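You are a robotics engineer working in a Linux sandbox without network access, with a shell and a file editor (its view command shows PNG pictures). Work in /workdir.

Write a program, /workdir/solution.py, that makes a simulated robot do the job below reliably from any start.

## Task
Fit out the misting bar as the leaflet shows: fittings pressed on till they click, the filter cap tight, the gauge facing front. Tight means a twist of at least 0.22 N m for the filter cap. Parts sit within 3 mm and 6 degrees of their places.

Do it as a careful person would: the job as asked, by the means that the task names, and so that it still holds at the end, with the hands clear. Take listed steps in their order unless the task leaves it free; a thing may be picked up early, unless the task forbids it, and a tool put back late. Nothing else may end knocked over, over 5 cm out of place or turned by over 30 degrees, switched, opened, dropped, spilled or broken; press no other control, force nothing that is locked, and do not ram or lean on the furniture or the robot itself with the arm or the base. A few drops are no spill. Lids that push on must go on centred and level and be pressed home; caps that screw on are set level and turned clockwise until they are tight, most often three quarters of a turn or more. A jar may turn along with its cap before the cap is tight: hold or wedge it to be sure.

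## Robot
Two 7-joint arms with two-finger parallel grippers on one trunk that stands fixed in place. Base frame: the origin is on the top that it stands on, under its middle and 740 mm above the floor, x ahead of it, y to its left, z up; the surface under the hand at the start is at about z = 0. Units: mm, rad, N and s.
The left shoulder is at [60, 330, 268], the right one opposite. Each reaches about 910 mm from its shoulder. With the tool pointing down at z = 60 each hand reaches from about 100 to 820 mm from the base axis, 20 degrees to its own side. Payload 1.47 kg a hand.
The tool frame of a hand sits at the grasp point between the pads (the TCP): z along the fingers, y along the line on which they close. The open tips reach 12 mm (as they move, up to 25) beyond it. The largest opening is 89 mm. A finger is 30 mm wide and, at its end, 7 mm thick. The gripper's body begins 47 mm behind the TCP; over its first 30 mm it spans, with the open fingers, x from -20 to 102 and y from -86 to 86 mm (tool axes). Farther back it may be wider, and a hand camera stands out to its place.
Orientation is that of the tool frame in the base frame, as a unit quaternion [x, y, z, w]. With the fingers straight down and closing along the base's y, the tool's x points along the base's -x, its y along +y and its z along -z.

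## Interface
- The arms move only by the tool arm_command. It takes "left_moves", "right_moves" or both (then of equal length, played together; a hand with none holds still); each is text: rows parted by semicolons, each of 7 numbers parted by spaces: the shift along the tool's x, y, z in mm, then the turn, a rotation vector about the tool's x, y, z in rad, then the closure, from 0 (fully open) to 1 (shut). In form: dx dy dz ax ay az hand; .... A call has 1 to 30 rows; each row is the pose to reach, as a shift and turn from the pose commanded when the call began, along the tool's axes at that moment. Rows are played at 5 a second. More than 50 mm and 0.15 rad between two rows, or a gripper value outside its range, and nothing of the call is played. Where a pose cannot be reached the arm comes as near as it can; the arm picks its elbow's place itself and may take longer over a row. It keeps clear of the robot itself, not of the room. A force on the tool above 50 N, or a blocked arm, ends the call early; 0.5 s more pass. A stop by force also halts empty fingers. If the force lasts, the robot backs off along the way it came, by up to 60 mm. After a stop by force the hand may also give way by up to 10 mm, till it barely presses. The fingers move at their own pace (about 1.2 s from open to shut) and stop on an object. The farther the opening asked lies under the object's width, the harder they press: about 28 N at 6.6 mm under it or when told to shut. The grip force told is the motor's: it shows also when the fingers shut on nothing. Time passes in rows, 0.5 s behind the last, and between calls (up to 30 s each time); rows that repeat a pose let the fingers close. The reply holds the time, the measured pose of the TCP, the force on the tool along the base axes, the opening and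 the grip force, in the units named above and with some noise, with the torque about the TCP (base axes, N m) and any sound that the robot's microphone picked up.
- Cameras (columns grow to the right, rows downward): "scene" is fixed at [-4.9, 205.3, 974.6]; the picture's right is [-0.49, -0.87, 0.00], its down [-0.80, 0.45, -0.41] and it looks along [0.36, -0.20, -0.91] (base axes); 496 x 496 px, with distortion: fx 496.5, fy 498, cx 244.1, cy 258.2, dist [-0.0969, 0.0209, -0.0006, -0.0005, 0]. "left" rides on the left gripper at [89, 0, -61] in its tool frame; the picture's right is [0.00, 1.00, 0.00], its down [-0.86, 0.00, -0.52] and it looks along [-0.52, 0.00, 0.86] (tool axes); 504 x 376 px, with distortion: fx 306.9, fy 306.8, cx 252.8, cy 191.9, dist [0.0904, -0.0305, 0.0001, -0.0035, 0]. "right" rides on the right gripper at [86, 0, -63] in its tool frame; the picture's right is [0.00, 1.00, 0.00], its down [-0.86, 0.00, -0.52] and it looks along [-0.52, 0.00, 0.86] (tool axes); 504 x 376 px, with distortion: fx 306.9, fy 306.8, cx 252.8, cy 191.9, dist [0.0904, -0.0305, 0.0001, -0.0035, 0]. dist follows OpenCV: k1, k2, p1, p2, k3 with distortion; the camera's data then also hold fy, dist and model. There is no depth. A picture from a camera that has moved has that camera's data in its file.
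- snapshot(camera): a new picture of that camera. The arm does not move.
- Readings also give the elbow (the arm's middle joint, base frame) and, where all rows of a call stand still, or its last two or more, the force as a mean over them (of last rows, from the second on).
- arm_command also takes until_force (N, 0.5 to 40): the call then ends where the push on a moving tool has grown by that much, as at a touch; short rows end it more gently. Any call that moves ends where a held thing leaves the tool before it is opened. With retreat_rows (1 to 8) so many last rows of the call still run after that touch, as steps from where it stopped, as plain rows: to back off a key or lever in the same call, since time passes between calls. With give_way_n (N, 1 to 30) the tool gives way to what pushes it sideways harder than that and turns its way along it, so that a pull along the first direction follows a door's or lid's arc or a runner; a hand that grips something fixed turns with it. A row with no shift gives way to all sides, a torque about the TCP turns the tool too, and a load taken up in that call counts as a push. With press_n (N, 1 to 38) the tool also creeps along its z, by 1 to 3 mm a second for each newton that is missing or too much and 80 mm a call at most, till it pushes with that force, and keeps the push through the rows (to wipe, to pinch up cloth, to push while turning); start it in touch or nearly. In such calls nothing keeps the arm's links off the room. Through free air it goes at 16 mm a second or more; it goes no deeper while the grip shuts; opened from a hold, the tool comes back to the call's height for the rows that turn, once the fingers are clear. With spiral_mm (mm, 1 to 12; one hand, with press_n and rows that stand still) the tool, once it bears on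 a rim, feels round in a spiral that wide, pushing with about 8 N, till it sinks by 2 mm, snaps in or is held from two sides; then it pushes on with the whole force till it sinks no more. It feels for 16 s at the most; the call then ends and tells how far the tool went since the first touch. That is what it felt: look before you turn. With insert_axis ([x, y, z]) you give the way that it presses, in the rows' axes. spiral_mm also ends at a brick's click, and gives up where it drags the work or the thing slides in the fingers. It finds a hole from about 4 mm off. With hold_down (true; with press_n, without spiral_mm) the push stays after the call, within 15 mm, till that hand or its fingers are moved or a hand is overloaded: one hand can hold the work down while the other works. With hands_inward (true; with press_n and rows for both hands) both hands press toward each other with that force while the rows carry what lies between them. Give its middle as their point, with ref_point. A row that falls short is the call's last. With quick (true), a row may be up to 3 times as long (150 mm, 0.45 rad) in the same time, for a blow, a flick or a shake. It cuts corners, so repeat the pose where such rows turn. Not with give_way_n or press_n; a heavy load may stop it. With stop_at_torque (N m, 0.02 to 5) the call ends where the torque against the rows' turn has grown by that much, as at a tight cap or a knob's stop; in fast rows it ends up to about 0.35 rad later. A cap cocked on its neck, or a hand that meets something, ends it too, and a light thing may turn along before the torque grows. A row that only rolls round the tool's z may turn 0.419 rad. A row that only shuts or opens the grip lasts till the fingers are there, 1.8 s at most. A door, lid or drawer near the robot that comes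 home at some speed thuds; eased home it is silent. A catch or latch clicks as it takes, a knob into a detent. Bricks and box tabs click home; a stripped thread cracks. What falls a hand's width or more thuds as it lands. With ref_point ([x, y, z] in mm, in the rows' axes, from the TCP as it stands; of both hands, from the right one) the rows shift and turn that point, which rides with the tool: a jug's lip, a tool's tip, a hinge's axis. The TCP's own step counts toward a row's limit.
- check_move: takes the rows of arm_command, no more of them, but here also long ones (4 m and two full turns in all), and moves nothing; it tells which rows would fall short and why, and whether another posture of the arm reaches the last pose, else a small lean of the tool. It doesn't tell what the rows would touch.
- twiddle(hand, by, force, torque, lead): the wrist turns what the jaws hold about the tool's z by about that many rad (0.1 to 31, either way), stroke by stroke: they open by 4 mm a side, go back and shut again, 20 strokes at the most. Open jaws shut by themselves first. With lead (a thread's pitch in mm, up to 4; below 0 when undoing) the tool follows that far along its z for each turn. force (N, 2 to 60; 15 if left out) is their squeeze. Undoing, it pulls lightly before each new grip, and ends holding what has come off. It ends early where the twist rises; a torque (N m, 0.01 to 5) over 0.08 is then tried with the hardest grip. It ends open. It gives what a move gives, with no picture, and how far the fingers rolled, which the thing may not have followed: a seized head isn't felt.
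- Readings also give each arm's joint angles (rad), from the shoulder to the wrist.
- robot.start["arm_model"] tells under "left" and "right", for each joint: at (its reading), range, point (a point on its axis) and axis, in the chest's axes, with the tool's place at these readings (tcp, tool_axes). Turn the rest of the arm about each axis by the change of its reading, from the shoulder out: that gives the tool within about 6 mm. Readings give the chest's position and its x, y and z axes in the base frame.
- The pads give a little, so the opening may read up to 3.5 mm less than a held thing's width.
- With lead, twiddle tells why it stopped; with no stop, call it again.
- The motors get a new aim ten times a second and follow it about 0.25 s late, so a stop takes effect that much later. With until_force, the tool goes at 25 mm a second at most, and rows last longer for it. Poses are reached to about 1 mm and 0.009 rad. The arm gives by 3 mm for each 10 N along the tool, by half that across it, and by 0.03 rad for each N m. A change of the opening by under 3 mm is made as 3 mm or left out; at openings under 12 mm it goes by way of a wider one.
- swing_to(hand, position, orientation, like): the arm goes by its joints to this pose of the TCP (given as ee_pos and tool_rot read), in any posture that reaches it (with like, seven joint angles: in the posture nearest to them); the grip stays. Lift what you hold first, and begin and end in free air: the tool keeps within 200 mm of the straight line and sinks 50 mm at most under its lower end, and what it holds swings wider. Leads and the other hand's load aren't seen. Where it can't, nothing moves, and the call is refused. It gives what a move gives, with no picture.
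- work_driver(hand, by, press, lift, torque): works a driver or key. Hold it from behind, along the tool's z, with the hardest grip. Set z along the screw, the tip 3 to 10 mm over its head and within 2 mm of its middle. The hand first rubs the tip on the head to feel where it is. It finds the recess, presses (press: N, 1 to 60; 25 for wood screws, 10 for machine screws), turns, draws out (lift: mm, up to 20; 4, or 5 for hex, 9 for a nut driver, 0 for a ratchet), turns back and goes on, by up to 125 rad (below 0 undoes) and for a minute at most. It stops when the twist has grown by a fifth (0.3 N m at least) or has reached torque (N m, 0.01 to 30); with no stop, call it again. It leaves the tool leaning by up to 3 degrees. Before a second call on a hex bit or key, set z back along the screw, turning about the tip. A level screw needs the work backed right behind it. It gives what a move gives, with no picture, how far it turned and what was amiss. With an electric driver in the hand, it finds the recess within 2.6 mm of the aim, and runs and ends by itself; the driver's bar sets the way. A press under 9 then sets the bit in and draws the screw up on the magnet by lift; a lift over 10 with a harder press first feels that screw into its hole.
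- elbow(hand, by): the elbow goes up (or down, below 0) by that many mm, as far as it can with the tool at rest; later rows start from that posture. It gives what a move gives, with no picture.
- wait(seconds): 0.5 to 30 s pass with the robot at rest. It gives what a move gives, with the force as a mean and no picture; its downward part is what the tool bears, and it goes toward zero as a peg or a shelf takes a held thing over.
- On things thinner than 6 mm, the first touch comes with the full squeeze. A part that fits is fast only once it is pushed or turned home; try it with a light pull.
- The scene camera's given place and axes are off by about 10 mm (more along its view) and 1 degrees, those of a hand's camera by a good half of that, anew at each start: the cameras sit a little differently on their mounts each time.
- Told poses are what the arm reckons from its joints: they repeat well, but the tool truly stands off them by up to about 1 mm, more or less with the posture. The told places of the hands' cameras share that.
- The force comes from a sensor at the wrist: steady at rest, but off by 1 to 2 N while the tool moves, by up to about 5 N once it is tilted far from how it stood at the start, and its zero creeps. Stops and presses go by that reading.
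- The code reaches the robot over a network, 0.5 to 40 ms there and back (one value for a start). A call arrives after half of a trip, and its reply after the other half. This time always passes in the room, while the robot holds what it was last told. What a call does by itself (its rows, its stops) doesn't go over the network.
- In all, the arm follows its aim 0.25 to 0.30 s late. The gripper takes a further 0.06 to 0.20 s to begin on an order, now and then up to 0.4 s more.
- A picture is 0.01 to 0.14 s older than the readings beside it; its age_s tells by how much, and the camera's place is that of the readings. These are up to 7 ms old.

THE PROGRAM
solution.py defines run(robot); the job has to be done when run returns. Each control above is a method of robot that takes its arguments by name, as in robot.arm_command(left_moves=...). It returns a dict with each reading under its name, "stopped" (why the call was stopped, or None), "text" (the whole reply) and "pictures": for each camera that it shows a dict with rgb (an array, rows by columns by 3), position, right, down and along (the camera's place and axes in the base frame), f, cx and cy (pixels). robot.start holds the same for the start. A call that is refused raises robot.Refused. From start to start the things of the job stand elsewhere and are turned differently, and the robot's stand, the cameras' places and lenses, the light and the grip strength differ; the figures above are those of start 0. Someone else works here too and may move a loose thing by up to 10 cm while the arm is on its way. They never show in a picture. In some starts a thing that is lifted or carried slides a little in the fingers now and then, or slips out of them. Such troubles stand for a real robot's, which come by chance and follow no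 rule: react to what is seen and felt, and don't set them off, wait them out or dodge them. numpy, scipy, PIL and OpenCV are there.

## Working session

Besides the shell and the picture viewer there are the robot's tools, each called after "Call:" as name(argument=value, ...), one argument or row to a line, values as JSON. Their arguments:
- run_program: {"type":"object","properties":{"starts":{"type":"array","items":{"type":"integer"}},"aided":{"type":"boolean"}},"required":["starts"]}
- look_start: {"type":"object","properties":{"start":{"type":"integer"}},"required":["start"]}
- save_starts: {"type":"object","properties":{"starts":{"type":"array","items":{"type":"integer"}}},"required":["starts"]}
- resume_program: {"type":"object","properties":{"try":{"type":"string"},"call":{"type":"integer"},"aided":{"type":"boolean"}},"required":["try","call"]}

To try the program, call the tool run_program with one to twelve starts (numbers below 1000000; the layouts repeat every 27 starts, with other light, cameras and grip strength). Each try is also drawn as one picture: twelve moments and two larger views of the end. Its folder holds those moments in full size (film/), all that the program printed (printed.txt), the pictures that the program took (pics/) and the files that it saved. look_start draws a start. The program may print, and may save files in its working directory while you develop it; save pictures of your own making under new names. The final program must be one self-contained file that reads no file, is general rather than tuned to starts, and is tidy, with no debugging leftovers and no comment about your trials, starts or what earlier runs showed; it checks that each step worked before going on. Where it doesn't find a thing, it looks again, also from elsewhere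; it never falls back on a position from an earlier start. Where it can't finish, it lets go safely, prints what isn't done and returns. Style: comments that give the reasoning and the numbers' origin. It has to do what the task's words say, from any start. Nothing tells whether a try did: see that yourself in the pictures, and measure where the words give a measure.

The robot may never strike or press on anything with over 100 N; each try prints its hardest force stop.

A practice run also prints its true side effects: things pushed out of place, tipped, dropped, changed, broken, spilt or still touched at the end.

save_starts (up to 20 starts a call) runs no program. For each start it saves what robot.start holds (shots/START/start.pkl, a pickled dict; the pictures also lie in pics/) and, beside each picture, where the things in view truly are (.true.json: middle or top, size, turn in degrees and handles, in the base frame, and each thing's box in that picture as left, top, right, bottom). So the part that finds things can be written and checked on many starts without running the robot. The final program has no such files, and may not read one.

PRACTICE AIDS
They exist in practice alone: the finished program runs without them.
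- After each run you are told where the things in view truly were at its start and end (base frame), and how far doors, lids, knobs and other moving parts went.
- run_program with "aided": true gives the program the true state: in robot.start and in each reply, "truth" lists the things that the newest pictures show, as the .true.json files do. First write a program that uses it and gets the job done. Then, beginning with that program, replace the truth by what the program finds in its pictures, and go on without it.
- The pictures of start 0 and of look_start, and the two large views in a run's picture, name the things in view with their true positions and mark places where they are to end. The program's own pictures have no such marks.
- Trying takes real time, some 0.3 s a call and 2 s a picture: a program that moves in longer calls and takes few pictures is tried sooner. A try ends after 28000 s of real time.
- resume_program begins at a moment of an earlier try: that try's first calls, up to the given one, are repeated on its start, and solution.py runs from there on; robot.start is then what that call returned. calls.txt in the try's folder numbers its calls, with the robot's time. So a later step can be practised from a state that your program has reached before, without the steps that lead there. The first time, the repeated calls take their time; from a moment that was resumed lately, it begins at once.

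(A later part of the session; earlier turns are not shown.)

Call:
run_program(
  starts=[19,22,26,8,9,10,11,14,15,17,18,21],
  aided=true,
)

```text
start 19: the program ran to its end; ended at 1735 s after 862 calls; force stops 1, the hardest at 50 N; side effects: gift leaflet was pushed out of place; picture: runs/033_start19/film.png
truly, at the start (base frame, mm): misting bar stand middle [279.0, 243.0, 37.0], turned -91.0 degrees; red riser pipe middle [351.0, 595.0, 19.0], turned -13.0 degrees; red mist nozzle middle [262.0, 600.0, 18.0], turned 107.0 degrees; yellow riser pipe middle [384.0, 551.0, 61.0], turned -97.0 degrees; yellow mist nozzle middle [150.0, 600.0, 9.0], turned 3.0 degrees; green riser pipe middle [391.0, 611.0, 74.0], turned -97.0 degrees; green mist nozzle middle [428.0, 569.0, 16.0], turned -14.0 degrees; filter cap middle [289.0, -73.0, 22.0], turned -59.0 degrees; pressure gauge middle [447.0, -91.0, 13.0], turned -40.0 degrees; end stopper middle [420.0, 117.0, 11.0], turned 108.0 degrees; tap grip middle [402.0, 402.0, 8.0], turned -98.0 degrees; hose coupling middle [331.0, 528.0, 21.0], turned -179.0 degrees; ware board middle [304.0, 562.0, 13.0], turned -97.0 degrees; ware board middle [308.0, -55.0, 13.0], turned -90.0 degrees; leaflet middle [562.0, 220.0, 133.0], turned -87.0 degrees
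truly, at the end (base frame, mm): misting bar stand middle [279.0, 243.0, 37.0], turned -91.0 degrees; red riser pipe middle [313.0, 153.0, 75.0], turned -67.0 degrees; red mist nozzle middle [313.0, 152.0, 120.0], turned -132.0 degrees; yellow riser pipe middle [315.0, 222.0, 88.0], turned -148.0 degrees; yellow mist nozzle middle [315.0, 222.0, 145.0], turned 128.0 degrees; green riser pipe middle [316.0, 292.0, 100.0], turned 34.0 degrees; green mist nozzle middle [316.0, 292.0, 169.0], turned -96.0 degrees; filter cap middle [242.0, 219.0, 76.0], turned 85.0 degrees; pressure gauge middle [241.0, 144.0, 73.0], turned -91.0 degrees; end stopper middle [317.0, 362.0, 56.0], turned 90.0 degrees; tap grip middle [244.0, 299.0, 55.0], turned 150.0 degrees; hose coupling middle [245.0, 364.0, 71.0], turned 172.0 degrees
yellow nozzle: the fingers did not close on the yellow nozzle as planned
coupling: the coupling slipped out
The misting bar is fitted out.

start 22: the program ran to its end; ended at 1722 s after 879 calls; force stops 0; side effects: none; picture: runs/033_start22/film.png
truly, at the start (base frame, mm): misting bar stand middle [273.0, 276.0, 37.0], turned 179.0 degrees; filter screen middle [381.0, -193.0, 34.0], turned 21.0 degrees; red riser pipe middle [199.0, 374.0, 17.0], turned -36.0 degrees; red mist nozzle middle [336.0, 506.0, 18.0], turned 30.0 degrees; yellow riser pipe middle [390.0, 490.0, 61.0], turned -90.0 degrees; yellow mist nozzle middle [354.0, 372.0, 9.0], turned -62.0 degrees; green riser pipe middle [390.0, 550.0, 74.0], turned -90.0 degrees; green mist nozzle middle [134.0, 442.0, 9.0], turned -2.0 degrees; pressure gauge middle [374.0, -142.0, 47.0], turned -87.0 degrees; tap grip middle [323.0, 450.0, 17.0], turned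 -127.0 degrees; hose coupling middle [240.0, 535.0, 36.0], turned -90.0 degrees; ware board middle [310.0, 490.0, 13.0], turned -90.0 degrees; leaflet middle [565.0, 152.0, 133.0], turned -91.0 degrees; tea towel middle [283.0, -354.0, 18.0], its own corners [[276.0, -341.0, 1.0], [230.0, -446.0, 5.0], [239.0, -439.0, 14.0], [391.0, -278.0, 1.0]], 30% lying open
truly, at the end (base frame, mm): misting bar stand middle [272.0, 276.0, 37.0], turned 179.0 degrees; red riser pipe middle [182.0, 242.0, 75.0], turned -37.0 degrees; red mist nozzle middle [182.0, 242.0, 120.0], turned -101.0 degrees; yellow riser pipe middle [252.0, 241.0, 88.0], turned -124.0 degrees; yellow mist nozzle middle [252.0, 241.0, 144.0], turned -86.0 degrees; green riser pipe middle [322.0, 239.0, 100.0], turned 24.0 degrees; green mist nozzle middle [322.0, 239.0, 169.0], turned -114.0 degrees; filter cap middle [248.0, 313.0, 76.0], turned 115.0 degrees; pressure gauge middle [173.0, 315.0, 73.0], turned 178.0 degrees; end stopper middle [392.0, 238.0, 56.0], turned -70.0 degrees; tap grip middle [328.0, 311.0, 55.0], turned 59.0 degrees; hose coupling middle [393.0, 310.0, 71.0], turned 80.0 degrees
green nozzle: something is in the left hand's way
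yellow nozzle: the right hand did not get there: out of reach
The misting bar is fitted out.

start 26: the program ran to its end; ended at 1859 s after 865 calls; force stops 1, the hardest at 50 N; side effects: none; picture: runs/033_start26/film.png
truly, at the start (base frame, mm): misting bar stand middle [232.0, -20.0, 37.0], turned 35.0 degrees; filter screen middle [201.0, -240.0, 34.0], turned 92.0 degrees; red riser pipe middle [260.0, 253.0, 19.0], turned 171.0 degrees; red mist nozzle middle [412.0, 152.0, 9.0], turned -49.0 degrees; yellow riser pipe middle [381.0, 294.0, 61.0], turned -89.0 degrees; yellow mist nozzle middle [337.0, 334.0, 18.0], turned 158.0 degrees; green riser pipe middle [380.0, 354.0, 74.0], turned -89.0 degrees; green mist nozzle middle [262.0, 324.0, 18.0], turned -127.0 degrees; filter cap middle [307.0, -326.0, 22.0], turned -87.0 degrees; pressure gauge middle [387.0, -321.0, 47.0], turned -87.0 degrees; end stopper middle [294.0, -240.0, 20.0], turned -13.0 degrees; tap grip middle [175.0, 310.0, 15.0], turned 56.0 degrees; hose coupling middle [215.0, 222.0, 21.0], turned 120.0 degrees; leaflet middle [571.0, -9.0, 133.0], turned -88.0 degrees; ware board middle [301.0, 293.0, 13.0], turned -89.0 degrees; ware board middle [304.0, -281.0, 13.0], turned -87.0 degrees
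truly, at the end (base frame, mm): misting bar stand middle [232.0, -20.0, 37.0], turned 35.0 degrees; red riser pipe middle [285.0, 61.0, 75.0], turned 50.0 degrees; red mist nozzle middle [285.0, 61.0, 120.0], turned -50.0 degrees; yellow riser pipe middle [227.0, 21.0, 88.0], turned 46.0 degrees; yellow mist nozzle middle [227.0, 21.0, 144.0], turned 74.0 degrees; green riser pipe middle [170.0, -20.0, 100.0], turned -156.0 degrees; green mist nozzle middle [162.0, -86.0, 17.0], turned -37.0 degrees; filter cap middle [273.0, -35.0, 76.0], turned 108.0 degrees; pressure gauge middle [334.0, 8.0, 73.0], turned 35.0 degrees; end stopper middle [113.0, -60.0, 56.0], turned -22.0 degrees; tap grip middle [207.0, -81.0, 55.0], turned 94.0 degrees; hose coupling middle [154.0, -119.0, 71.0], turned -23.0 degrees
green nozzle: the green nozzle is not in its seat
green nozzle: the green nozzle can't be got hold of
green nozzle: the green nozzle can't be got hold of
green nozzle: the green nozzle can't be got hold of
green nozzle: the green nozzle can't be got hold of
green nozzle: the green nozzle can't be got hold of
green nozzle: the green nozzle can't be got hold of
green nozzle: the green nozzle can't be got hold of
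green nozzle: the green nozzle can't be got hold of
green nozzle: the green nozzle can't be got hold of
Not done: green nozzle

start 8: the program ran to its end; ended at 1566 s after 806 calls; force stops 0; side effects: none; picture: runs/033_start8/film.png
truly, at the start (base frame, mm): misting bar stand middle [233.0, 7.0, 37.0], turned 169.0 degrees; filter screen middle [235.0, -199.0, 34.0], turned -23.0 degrees; red riser pipe middle [217.0, 326.0, 19.0], turned -94.0 degrees; red mist nozzle middle [187.0, 303.0, 14.0], turned 92.0 degrees; yellow riser pipe middle [393.0, 300.0, 61.0], turned -88.0 degrees; yellow mist nozzle middle [286.0, 363.0, 18.0], turned 171.0 degrees; green riser pipe middle [391.0, 360.0, 74.0], turned -88.0 degrees; green mist nozzle middle [286.0, 320.0, 18.0], turned 95.0 degrees; filter cap middle [299.0, -308.0, 22.0], turned -90.0 degrees; pressure gauge middle [379.0, -308.0, 47.0], turned -90.0 degrees; end stopper middle [296.0, -195.0, 20.0], turned -95.0 degrees; tap grip middle [228.0, 243.0, 17.0], turned -133.0 degrees; hose coupling middle [402.0, 177.0, 14.0], turned 40.0 degrees; leaflet middle [558.0, 1.0, 133.0], turned -91.0 degrees; ware board middle [313.0, 297.0, 13.0], turned -88.0 degrees; ware board middle [299.0, -263.0, 13.0], turned -90.0 degrees
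truly, at the end (base frame, mm): misting bar stand middle [231.0, 5.0, 37.0], turned 170.0 degrees; red riser pipe middle [136.0, -14.0, 75.0], turned 73.0 degrees; red mist nozzle middle [136.0, -14.0, 119.0], turned 114.0 degrees; yellow riser pipe middle [205.0, -27.0, 88.0], turned 173.0 degrees; yellow mist nozzle middle [205.0, -27.0, 144.0], turned 45.0 degrees; green riser pipe middle [274.0, -39.0, 100.0], turned -157.0 degrees; green mist nozzle middle [274.0, -39.0, 170.0], turned -17.0 degrees; filter cap middle [213.0, 45.0, 76.0], turned -116.0 degrees; pressure gauge middle [139.0, 58.0, 73.0], turned 170.0 degrees; end stopper middle [343.0, -52.0, 56.0], turned 30.0 degrees; tap grip middle [292.0, 30.0, 55.0], turned 168.0 degrees; hose coupling middle [356.0, 19.0, 71.0], turned 53.0 degrees
The misting bar is fitted out.

start 9: the program ran to its end; ended at 1576 s after 815 calls; force stops 1, the hardest at 50 N; side effects: none; picture: runs/033_start9/film.png
truly, at the start (base frame, mm): misting bar stand middle [252.0, -143.0, 37.0], turned 29.0 degrees; filter screen middle [396.0, -475.0, 34.0], turned -48.0 degrees; red riser pipe middle [248.0, 67.0, 10.0], turned 127.0 degrees; red mist nozzle middle [169.0, 237.0, 9.0], turned -139.0 degrees; yellow riser pipe middle [395.0, 203.0, 61.0], turned -88.0 degrees; yellow mist nozzle middle [355.0, 181.0, 18.0], turned -159.0 degrees; green riser pipe middle [393.0, 263.0, 74.0], turned -88.0 degrees; green mist nozzle middle [192.0, 149.0, 14.0], turned 149.0 degrees; filter cap middle [293.0, -410.0, 22.0], turned -100.0 degrees; pressure gauge middle [429.0, -419.0, 19.0], turned -33.0 degrees; end stopper middle [461.0, -335.0, 11.0], turned -168.0 degrees; tap grip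 middle [296.0, 203.0, 17.0], turned 173.0 degrees; hose coupling middle [396.0, 86.0, 14.0], turned -41.0 degrees; leaflet middle [572.0, -138.0, 133.0], turned -88.0 degrees; ware board middle [305.0, -392.0, 13.0], turned -90.0 degrees; ware board middle [315.0, 200.0, 13.0], turned -88.0 degrees
truly, at the end (base frame, mm): misting bar stand middle [247.0, -145.0, 37.0], turned 29.0 degrees; red riser pipe middle [309.0, -70.0, 75.0], turned 83.0 degrees; red mist nozzle middle [309.0, -70.0, 119.0], turned 97.0 degrees; yellow riser pipe middle [247.0, -103.0, 88.0], turned -105.0 degrees; yellow mist nozzle middle [247.0, -103.0, 144.0], turned -38.0 degrees; green riser pipe middle [186.0, -137.0, 100.0], turned 160.0 degrees; green mist nozzle middle [186.0, -137.0, 169.0], turned -46.0 degrees; filter cap middle [286.0, -164.0, 76.0], turned -175.0 degrees; pressure gauge middle [352.0, -128.0, 73.0], turned 29.0 degrees; end stopper middle [125.0, -171.0, 56.0], turned -91.0 degrees; tap grip middle [216.0, -203.0, 55.0], turned -152.0 degrees; hose coupling middle [159.0, -234.0, 71.0], turned 65.0 degrees
screen: the screen can't be brought to its place as it is held
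The misting bar is fitted out.

start 10: the program ran to its end; ended at 1474 s after 747 calls; force stops 0; side effects: none; picture: runs/033_start10/film.png
truly, at the start (base frame, mm): misting bar stand middle [253.0, 31.0, 37.0], turned -24.0 degrees; filter screen middle [196.0, -212.0, 34.0], turned -139.0 degrees; red riser pipe middle [214.0, 253.0, 19.0], turned 38.0 degrees; red mist nozzle middle [299.0, 283.0, 18.0], turned 168.0 degrees; yellow riser pipe middle [390.0, 290.0, 61.0], turned -90.0 degrees; yellow mist nozzle middle [383.0, 178.0, 14.0], turned -47.0 degrees; green riser pipe middle [390.0, 350.0, 74.0], turned -90.0 degrees; green mist nozzle middle [353.0, 351.0, 18.0], turned -107.0 degrees; filter cap middle [297.0, -346.0, 22.0], turned -95.0 degrees; pressure gauge middle [416.0, -372.0, 19.0], turned 105.0 degrees; end stopper middle [341.0, -166.0, 11.0], turned 90.0 degrees; tap grip middle [301.0, 235.0, 17.0], turned 12.0 degrees; hose coupling middle [417.0, 235.0, 21.0], turned 176.0 degrees; leaflet middle [559.0, -6.0, 133.0], turned -88.0 degrees; ware board middle [310.0, 290.0, 13.0], turned -90.0 degrees; ware board middle [301.0, -301.0, 13.0], turned -95.0 degrees
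truly, at the end (base frame, mm): misting bar stand middle [252.0, 33.0, 37.0], turned -24.0 degrees; red riser pipe middle [348.0, 28.0, 75.0], turned -78.0 degrees; red mist nozzle middle [348.0, 28.0, 120.0], turned 105.0 degrees; yellow riser pipe middle [285.0, 57.0, 88.0], turned 61.0 degrees; yellow mist nozzle middle [285.0, 57.0, 145.0], turned -169.0 degrees; green riser pipe middle [221.0, 86.0, 100.0], turned -167.0 degrees; green mist nozzle middle [221.0, 86.0, 170.0], turned 60.0 degrees; filter cap middle [260.0, -11.0, 76.0], turned 55.0 degrees; pressure gauge middle [328.0, -42.0, 73.0], turned -25.0 degrees; end stopper middle [157.0, 115.0, 56.0], turned 2.0 degrees; tap grip middle [187.0, 23.0, 55.0], turned 36.0 degrees; hose coupling middle [127.0, 50.0, 71.0], turned -34.0 degrees
yellow nozzle: no longer in place: yellow nozzle
The misting bar is fitted out.

start 11: the program ran to its end; ended at 1367 s after 715 calls; force stops 1, the hardest at 50 N; side effects: none; picture: runs/033_start11/film.png
truly, at the start (base frame, mm): misting bar stand middle [221.0, 127.0, 37.0], turned -5.0 degrees; filter screen middle [228.0, -172.0, 34.0], turned -49.0 degrees; red riser pipe middle [179.0, 294.0, 10.0], turned 52.0 degrees; red mist nozzle middle [349.0, 427.0, 18.0], turned -79.0 degrees; yellow riser pipe middle [390.0, 440.0, 61.0], turned -90.0 degrees; yellow mist nozzle middle [361.0, 303.0, 9.0], turned -154.0 degrees; green riser pipe middle [390.0, 500.0, 74.0], turned -90.0 degrees; green mist nozzle middle [239.0, 444.0, 18.0], turned -145.0 degrees; filter cap middle [298.0, -143.0, 22.0], turned -85.0 degrees; pressure gauge middle [378.0, -136.0, 47.0], turned -85.0 degrees; end stopper middle [227.0,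 -80.0, 20.0], turned 52.0 degrees; tap grip middle [179.0, 485.0, 13.0], turned 111.0 degrees; hose coupling middle [451.0, 435.0, 13.0], turned 34.0 degrees; leaflet middle [537.0, 111.0, 133.0], turned -90.0 degrees; ware board middle [310.0, 440.0, 13.0], turned -90.0 degrees; ware board middle [294.0, -98.0, 13.0], turned -85.0 degrees
truly, at the end (base frame, mm): misting bar stand middle [219.0, 130.0, 37.0], turned -4.0 degrees; red riser pipe middle [312.0, 160.0, 75.0], turned 50.0 degrees; red mist nozzle middle [312.0, 160.0, 120.0], turned -116.0 degrees; yellow riser pipe middle [242.0, 165.0, 88.0], turned 173.0 degrees; yellow mist nozzle middle [242.0, 165.0, 144.0], turned -72.0 degrees; green riser pipe middle [172.0, 170.0, 100.0], turned -136.0 degrees; green mist nozzle middle [172.0, 170.0, 170.0], turned -149.0 degrees; filter cap middle [242.0, 93.0, 76.0], turned -97.0 degrees; pressure gauge middle [378.0, -136.0, 47.0], turned -85.0 degrees; end stopper middle [102.0, 175.0, 56.0], turned -89.0 degrees; tap grip middle [179.0, 485.0, 13.0], turned 111.0 degrees; hose coupling middle [261.0, -96.0, 36.0], turned 32.0 degrees
cap: no longer in place: cap
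coupling: the right arm finds no way to its rest
coupling: the right arm finds no way to its rest
coupling: the right arm finds no way to its rest
coupling: the right arm finds no way to its rest
coupling: the right arm finds no way to its rest
coupling: the right arm finds no way to its rest
coupling: the right arm finds no way to its rest
coupling: the right arm finds no way to its rest
coupling: the right arm finds no way to its rest
coupling: the right arm finds no way to its rest
tap: the right arm finds no way to its rest
tap: the right arm finds no way to its rest
tap: the right arm finds no way to its rest
tap: the right arm finds no way to its rest
tap: the right arm finds no way to its rest
tap: the right arm finds no way to its rest
tap: the right arm finds no way to its rest
tap: the right arm finds no way to its rest
tap: the right arm finds no way to its rest
tap: the right arm finds no way to its rest
gauge: the right arm finds no way to its rest
gauge: the right arm finds no way to its rest
gauge: the right arm finds no way to its rest
gauge: the right arm finds no way to its rest
gauge: the right arm finds no way to its rest
gauge: the right arm finds no way to its rest
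gauge: the right arm finds no way to its rest
gauge: the right arm finds no way to its rest
gauge: the right arm finds no way to its rest
gauge: the right arm finds no way to its rest
Stopped: the right arm finds no way to its rest
Not done: coupling, tap, gauge

start 14: the program ran to its end; ended at 4992 s after 2046 calls; force stops 1, the hardest at 50 N; side effects: none; picture: runs/033_start14/film.png
truly, at the start (base frame, mm): misting bar stand middle [224.0, 24.0, 37.0], turned 15.0 degrees; filter screen middle [457.0, -348.0, 11.0], turned -93.0 degrees; red riser pipe middle [483.0, 265.0, 10.0], turned 152.0 degrees; red mist nozzle middle [469.0, 307.0, 9.0], turned 139.0 degrees; yellow riser pipe middle [390.0, 290.0, 61.0], turned -90.0 degrees; yellow mist nozzle middle [365.0, 163.0, 9.0], turned 4.0 degrees; green riser pipe middle [390.0, 350.0, 74.0], turned -90.0 degrees; green mist nozzle middle [348.0, 282.0, 18.0], turned 130.0 degrees; filter cap middle [305.0, -328.0, 22.0], turned -88.0 degrees; pressure gauge middle [385.0, -325.0, 47.0], turned -88.0 degrees; end stopper middle [253.0, -253.0, 20.0], turned 140.0 degrees; leaflet middle [574.0, -21.0, 133.0], turned -92.0 degrees; ware board middle [310.0, 290.0, 13.0], turned -90.0 degrees; ware board middle [303.0, -283.0, 13.0], turned -88.0 degrees
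truly, at the end (base frame, mm): misting bar stand middle [224.0, 25.0, 37.0], turned 16.0 degrees; red riser pipe middle [301.0, 84.0, 75.0], turned -31.0 degrees; red mist nozzle middle [301.0, 84.0, 119.0], turned 96.0 degrees; yellow riser pipe middle [234.0, 65.0, 88.0], turned 20.0 degrees; yellow mist nozzle middle [233.0, 65.0, 145.0], turned 93.0 degrees; green riser pipe middle [166.0, 46.0, 100.0], turned -174.0 degrees; green mist nozzle middle [166.0, 46.0, 170.0], turned 61.0 degrees; filter cap middle [258.0, -3.0, 76.0], turned 109.0 degrees; pressure gauge middle [330.0, 17.0, 73.0], turned 15.0 degrees; end stopper middle [335.0, -95.0, 10.0], turned 45.0 degrees; tap grip middle [181.0, -24.0, 55.0], turned 17.0 degrees; hose coupling middle [118.0, -42.0, 71.0], turned 14.0 degrees
yellow nozzle: no longer in place: yellow nozzle
stopper: the stopper can't be got hold of
stopper: the stopper can't be brought to its place as it is held
stopper: the stopper can't be got hold of
stopper: the stopper can't be got hold of
stopper: the stopper can't be got hold of
stopper: the stopper can't be got hold of
stopper: the stopper can't be got hold of
stopper: the stopper can't be got hold of
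stopper: the stopper can't be got hold of
stopper: the stopper can't be got hold of
Not done: stopper

start 15: the program ran to its end; ended at 1526 s after 823 calls; force stops 1, the hardest at 50 N; side effects: none; picture: runs/033_start15/film.png
truly, at the start (base frame, mm): misting bar stand middle [250.0, 75.0, 37.0], turned 179.0 degrees; red riser pipe middle [196.0, 345.0, 19.0], turned 30.0 degrees; red mist nozzle middle [278.0, 264.0, 18.0], turned -38.0 degrees; yellow riser pipe middle [384.0, 297.0, 61.0], turned -83.0 degrees; yellow mist nozzle middle [440.0, 330.0, 9.0], turned 29.0 degrees; green riser pipe middle [377.0, 356.0, 74.0], turned -83.0 degrees; green mist nozzle middle [211.0, 270.0, 18.0], turned -174.0 degrees; filter cap middle [293.0, -353.0, 22.0], turned -49.0 degrees; pressure gauge middle [393.0, -355.0, 47.0], turned -85.0 degrees; end stopper middle [205.0, -253.0, 20.0], turned 10.0 degrees; tap grip middle [322.0, 276.0, 17.0], turned 28.0 degrees; hose coupling middle [186.0, 205.0, 19.0], turned -147.0 degrees; leaflet middle [556.0, -21.0, 133.0], turned -90.0 degrees; ware board middle [305.0, 287.0, 13.0], turned -83.0 degrees; ware board middle [309.0, -316.0, 13.0], turned -85.0 degrees
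truly, at the end (base frame, mm): misting bar stand middle [248.0, 79.0, 37.0], turned 179.0 degrees; red riser pipe middle [158.0, 45.0, 75.0], turned -97.0 degrees; red mist nozzle middle [158.0, 45.0, 119.0], turned 176.0 degrees; yellow riser pipe middle [228.0, 44.0, 88.0], turned -129.0 degrees; yellow mist nozzle middle [228.0, 44.0, 145.0], turned -145.0 degrees; green riser pipe middle [298.0, 42.0, 100.0], turned 37.0 degrees; green mist nozzle middle [298.0, 42.0, 169.0], turned -177.0 degrees; filter cap middle [224.0, 116.0, 76.0], turned -100.0 degrees; pressure gauge middle [149.0, 118.0, 73.0], turned 179.0 degrees; end stopper middle [368.0, 40.0, 56.0], turned 81.0 degrees; tap grip middle [304.0, 114.0, 55.0], turned -3.0 degrees; hose coupling middle [369.0, 112.0, 71.0], turned -156.0 degrees
green nozzle: no longer in place: coupling
The misting bar is fitted out.

start 17: the program ran to its end; ended at 1795 s after 908 calls; force stops 0; side effects: none; picture: runs/033_start17/film.png
truly, at the start (base frame, mm): misting bar stand middle [261.0, -20.0, 37.0], turned 27.0 degrees; filter screen middle [209.0, -377.0, 34.0], turned 2.0 degrees; red riser pipe middle [213.0, 198.0, 16.0], turned -162.0 degrees; red mist nozzle middle [279.0, 252.0, 18.0], turned 31.0 degrees; yellow riser pipe middle [388.0, 291.0, 61.0], turned -91.0 degrees; yellow mist nozzle middle [197.0, 263.0, 18.0], turned 78.0 degrees; green riser pipe middle [389.0, 351.0, 74.0], turned -91.0 degrees; green mist nozzle middle [444.0, 340.0, 13.0], turned -41.0 degrees; filter cap middle [292.0, -345.0, 22.0], turned -73.0 degrees; pressure gauge middle [368.0, -321.0, 47.0], turned -73.0 degrees; end stopper middle [198.0, -288.0, 20.0], turned 38.0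 degrees; tap grip middle [414.0, 140.0, 8.0], turned 80.0 degrees; hose coupling middle [234.0, 352.0, 21.0], turned -118.0 degrees; ware board middle [308.0, 292.0, 13.0], turned -91.0 degrees; leaflet middle [558.0, 32.0, 133.0], turned -88.0 degrees; ware board middle [278.0, -302.0, 13.0], turned -73.0 degrees
truly, at the end (base frame, mm): misting bar stand middle [260.0, -19.0, 37.0], turned 27.0 degrees; red riser pipe middle [324.0, 54.0, 75.0], turned -58.0 degrees; red mist nozzle middle [324.0, 54.0, 120.0], turned -71.0 degrees; yellow riser pipe middle [261.0, 22.0, 88.0], turned 70.0 degrees; yellow mist nozzle middle [261.0, 22.0, 144.0], turned -85.0 degrees; green riser pipe middle [199.0, -9.0, 100.0], turned -17.0 degrees; green mist nozzle middle [199.0, -10.0, 170.0], turned -12.0 degrees; filter cap middle [298.0, -40.0, 76.0], turned 98.0 degrees; pressure gauge middle [365.0, -6.0, 73.0], turned 27.0 degrees; end stopper middle [136.0, -41.0, 56.0], turned -74.0 degrees; tap grip middle [227.0, -76.0, 55.0], turned -153.0 degrees; hose coupling middle [169.0, -105.0, 71.0], turned -43.0 degrees
stopper: the stopper can't be got hold of
The misting bar is fitted out.

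start 18: the program ran to its end; ended at 1477 s after 781 calls; force stops 0; side effects: none; picture: runs/033_start18/film.png
truly, at the start (base frame, mm): misting bar stand middle [265.0, -7.0, 37.0], turned -96.0 degrees; filter screen middle [276.0, -195.0, 34.0], turned 145.0 degrees; red riser pipe middle [311.0, 235.0, 19.0], turned -66.0 degrees; red mist nozzle middle [356.0, 206.0, 18.0], turned 46.0 degrees; yellow riser pipe middle [390.0, 290.0, 61.0], turned -90.0 degrees; yellow mist nozzle middle [219.0, 162.0, 9.0], turned -93.0 degrees; green riser pipe middle [390.0, 350.0, 74.0], turned -90.0 degrees; green mist nozzle middle [444.0, 333.0, 13.0], turned -53.0 degrees; filter cap middle [298.0, -348.0, 22.0], turned -138.0 degrees; pressure gauge middle [394.0, -330.0, 47.0], turned -91.0 degrees; end stopper middle [430.0, -403.0, 11.0], turned -83.0 degrees; tap grip middle [196.0, 276.0, 17.0], turned -50.0 degrees; hose coupling middle [328.0, 291.0, 21.0], turned 33.0 degrees; leaflet middle [578.0, 45.0, 133.0], turned -91.0 degrees; ware board middle [310.0, 290.0, 13.0], turned -90.0 degrees; ware board middle [314.0, -284.0, 13.0], turned -91.0 degrees
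truly, at the end (base frame, mm): misting bar stand middle [263.0, -6.0, 37.0], turned -96.0 degrees; red riser pipe middle [289.0, -100.0, 75.0], turned -67.0 degrees; red mist nozzle middle [289.0, -100.0, 120.0], turned -42.0 degrees; yellow riser pipe middle [297.0, -30.0, 88.0], turned 176.0 degrees; yellow mist nozzle middle [297.0, -30.0, 144.0], turned 164.0 degrees; green riser pipe middle [304.0, 39.0, 100.0], turned 14.0 degrees; green mist nozzle middle [304.0, 39.0, 169.0], turned -17.0 degrees; filter cap middle [225.0, -27.0, 76.0], turned -11.0 degrees; pressure gauge middle [216.0, -102.0, 73.0], turned -97.0 degrees; end stopper middle [312.0, 109.0, 56.0], turned 38.0 degrees; tap grip middle [233.0, 52.0, 55.0], turned 143.0 degrees; hose coupling middle [240.0, 117.0, 71.0], turned 75.0 degrees
green nozzle: no longer in place: green nozzle
coupling: no free way for the left hand
The misting bar is fitted out.

start 21: the program ran to its end; ended at 1825 s after 975 calls; force stops 1, the hardest at 50 N; side effects: none; picture: runs/033_start21/film.png
truly, at the start (base frame, mm): misting bar stand middle [252.0, -115.0, 37.0], turned -88.0 degrees; filter screen middle [209.0, -384.0, 34.0], turned 126.0 degrees; red riser pipe middle [477.0, 248.0, 10.0], turned -131.0 degrees; red mist nozzle middle [338.0, 262.0, 18.0], turned 22.0 degrees; yellow riser pipe middle [390.0, 190.0, 61.0], turned -90.0 degrees; yellow mist nozzle middle [273.0, 248.0, 18.0], turned 138.0 degrees; green riser pipe middle [390.0, 250.0, 74.0], turned -90.0 degrees; green mist nozzle middle [413.0, 39.0, 9.0], turned 161.0 degrees; filter cap middle [343.0, -444.0, 22.0], turned -38.0 degrees; pressure gauge middle [440.0, -449.0, 17.0], turned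 151.0 degrees; end stopper middle [352.0, -321.0, 20.0], turned 163.0 degrees; tap grip middle [400.0, 84.0, 15.0], turned -63.0 degrees; hose coupling middle [166.0, 107.0, 13.0], turned 174.0 degrees; ware board middle [310.0, 190.0, 13.0], turned -90.0 degrees; leaflet middle [558.0, -106.0, 133.0], turned -88.0 degrees; ware board middle [310.0, -390.0, 13.0], turned -90.0 degrees
truly, at the end (base frame, mm): misting bar stand middle [252.0, -116.0, 37.0], turned -88.0 degrees; filter screen middle [211.0, -140.0, 90.0], turned 75.0 degrees; red riser pipe middle [291.0, -204.0, 75.0], turned -79.0 degrees; red mist nozzle middle [291.0, -204.0, 119.0], turned -7.0 degrees; yellow riser pipe middle [288.0, -134.0, 88.0], turned 9.0 degrees; green riser pipe middle [286.0, -64.0, 100.0], turned 41.0 degrees; green mist nozzle middle [286.0, -64.0, 170.0], turned -36.0 degrees; filter cap middle [343.0, -444.0, 22.0], turned -38.0 degrees; pressure gauge middle [219.0, -217.0, 73.0], turned -88.0 degrees; end stopper middle [283.0, 6.0, 56.0], turned 33.0 degrees; tap grip middle [214.0, -62.0, 55.0], turned 32.0 degrees; hose coupling middle [211.0, 3.0, 71.0], turned 121.0 degrees
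yellow nozzle: the yellow nozzle is not in its seat
yellow nozzle: the yellow nozzle is nowhere to be seen
yellow nozzle: the yellow nozzle is nowhere to be seen
yellow nozzle: the yellow nozzle is nowhere to be seen
screen: the screen did not click
screen: the screen did not click
screen: the screen did not click
screen: the screen did not click
screen: the screen did not click
screen: the screen did not click
screen: the screen did not click
screen: the screen did not click
screen: the screen did not click
screen: the screen did not click
Not done: yellow nozzle, screen, cap
```

```bash
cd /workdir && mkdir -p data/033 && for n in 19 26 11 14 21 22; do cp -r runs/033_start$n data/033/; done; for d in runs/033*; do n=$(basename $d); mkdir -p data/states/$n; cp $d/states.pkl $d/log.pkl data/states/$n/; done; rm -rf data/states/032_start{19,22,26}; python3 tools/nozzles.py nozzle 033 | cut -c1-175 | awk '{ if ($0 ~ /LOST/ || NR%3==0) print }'
```

```text
start10 red nozz l phi60 v3 s0.57 t1.5 d0.14 [-1.0 -0.0 -0.4] 1.5/1 short -1.24 dz -0.2 -0.8 -1.0 -1.9 -2.3 -3.5 -6.6 above -1.2
start11 red nozz l phi37 v3 s0.52 t2.2 d0.16 [0.3 0.9 -0.5] 2.4/1 short 3.04 dz -0.4 -0.9 -0.9 -1.8 -2.7 -3.5 -3.7 -4.5 -5.0 -5.3 above 4.9
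start14 red nozz l phi45 v3 s0.58 t1.8 d0.16 [-0.9 0.3 0.3] 1.8/1 short 5.31 dz -0.8 -0.9 -1.2 -2.0 -3.2 -3.6 -4.7 -4.8 -5.0 -5.1 above 5.1
start15 red nozz l phi37 v3 s0.55 t1.2 d0.18 [-1.7 -0.8 -0.6] 1.3/1 short 7.00 dz -1.0 -2.2 -2.2 -2.7 -3.8 -4.7 -5.1 -5.9 -6.0 -6.0 v3 s0.57 t0.2 d0.21 [-1.0 -0.6 -1.4] 0.2/2 
start17 red nozz r phi37 v3 s0.57 t0.6 d0.16 [-0.5 -0.3 -0.4] 0.7/1 short -2.05 dz -0.1 -0.5 -1.4 -1.9 -2.5 -3.2 -4.0 -7.7 above -1.1
start18 red nozz r phi60 v3 s0.56 t2.3 d0.17 [-0.4 -0.4 -0.2] 2.3/1 short 1.42 dz -0.6 -1.1 -1.2 -1.9 -2.8 -4.4 above 1.6
start19 red nozz l phi30 v3 s0.51 t1.2 d0.19 [-1.8 0.2 -1.8] 1.2/1 short 1.32 dz -0.7 -1.0 -1.3 -2.3 -3.4 -4.3 -4.7 -5.4 above 2.2
start21 yellow n r phi30 v3 s0.40 t1.3 d0.23 [2.4 0.6 -1.4] 1.3/1 short 4.97 dz -0.1 -0.9 -1.0 -1.4 -2.1 -3.5 -3.9 -4.3 -4.3 -4.4 LOST
start21 red nozz r phi45 v3 s0.52 t0.9 d0.19 [1.0 -0.3 -1.6] 0.9/1 short 2.07 dz 0.0 -0.8 -0.8 -1.7 -2.5 -3.1 above 4.1
start22 red nozz l phi45 v3 s0.52 t1.1 d0.20 [-1.1 0.2 -0.3] 1.1/1 short 1.23 dz -0.3 -0.3 -0.3 -1.5 -2.7 -3.1 -4.9 above 0.3
start26 green no r phi37 v3 s0.54 t2.2 d0.16 [-0.1 1.1 -1.6] 2.3/1 short 6.08 dz -1.0 -1.1 -1.6 -1.8 -3.2 -3.7 -4.2 -5.2 LOST
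start26 red nozz r phi60 v3 s0.63 t0.8 d0.12 [-0.4 0.2 -0.3] 0.6/0 short 5.90 dz -0.5 -1.2 -1.3 -1.6 -2.2 -3.6 -4.7 -5.4 -5.4 -5.4 above 7.8
_start8 red nozz r phi15 v3 s0.45 t3.5 d0.15 [0.1 -0.8 -0.6] 3.7/3 short 2.37 dz 0.0 -0.6 -0.6 -1.7 -2.7 -3.1 -3.7 -3.9 -4.2 -4.5 above 3.4
_start9 red nozz r phi37 v3 s0.57 t1.7 d0.15 [-0.3 -1.3 0.0] 1.6/4 short 4.53 dz -0.3 -0.5 -0.5 -1.3 -2.0 -3.1 -3.6 -4.2 -4.2 -4.4 above 4.9
```

```bash
cd /workdir; ls; wc -l src/*
```

```text
__pycache__
data
exp
pics
runs
shots
solution.py
src
src_ctx3
src_ctx4
src_ctx5
src_ctx7
src_ctx8
src_ctx9
start0
tools
view
   159 src/a_geometry.py
   260 src/b_kit.py
   499 src/c_vision.py
   267 src/d_space.py
   275 src/e_hand.py
   271 src/f_bench.py
   185 src/g_plan.py
   517 src/h_job.py
  2433 total
```

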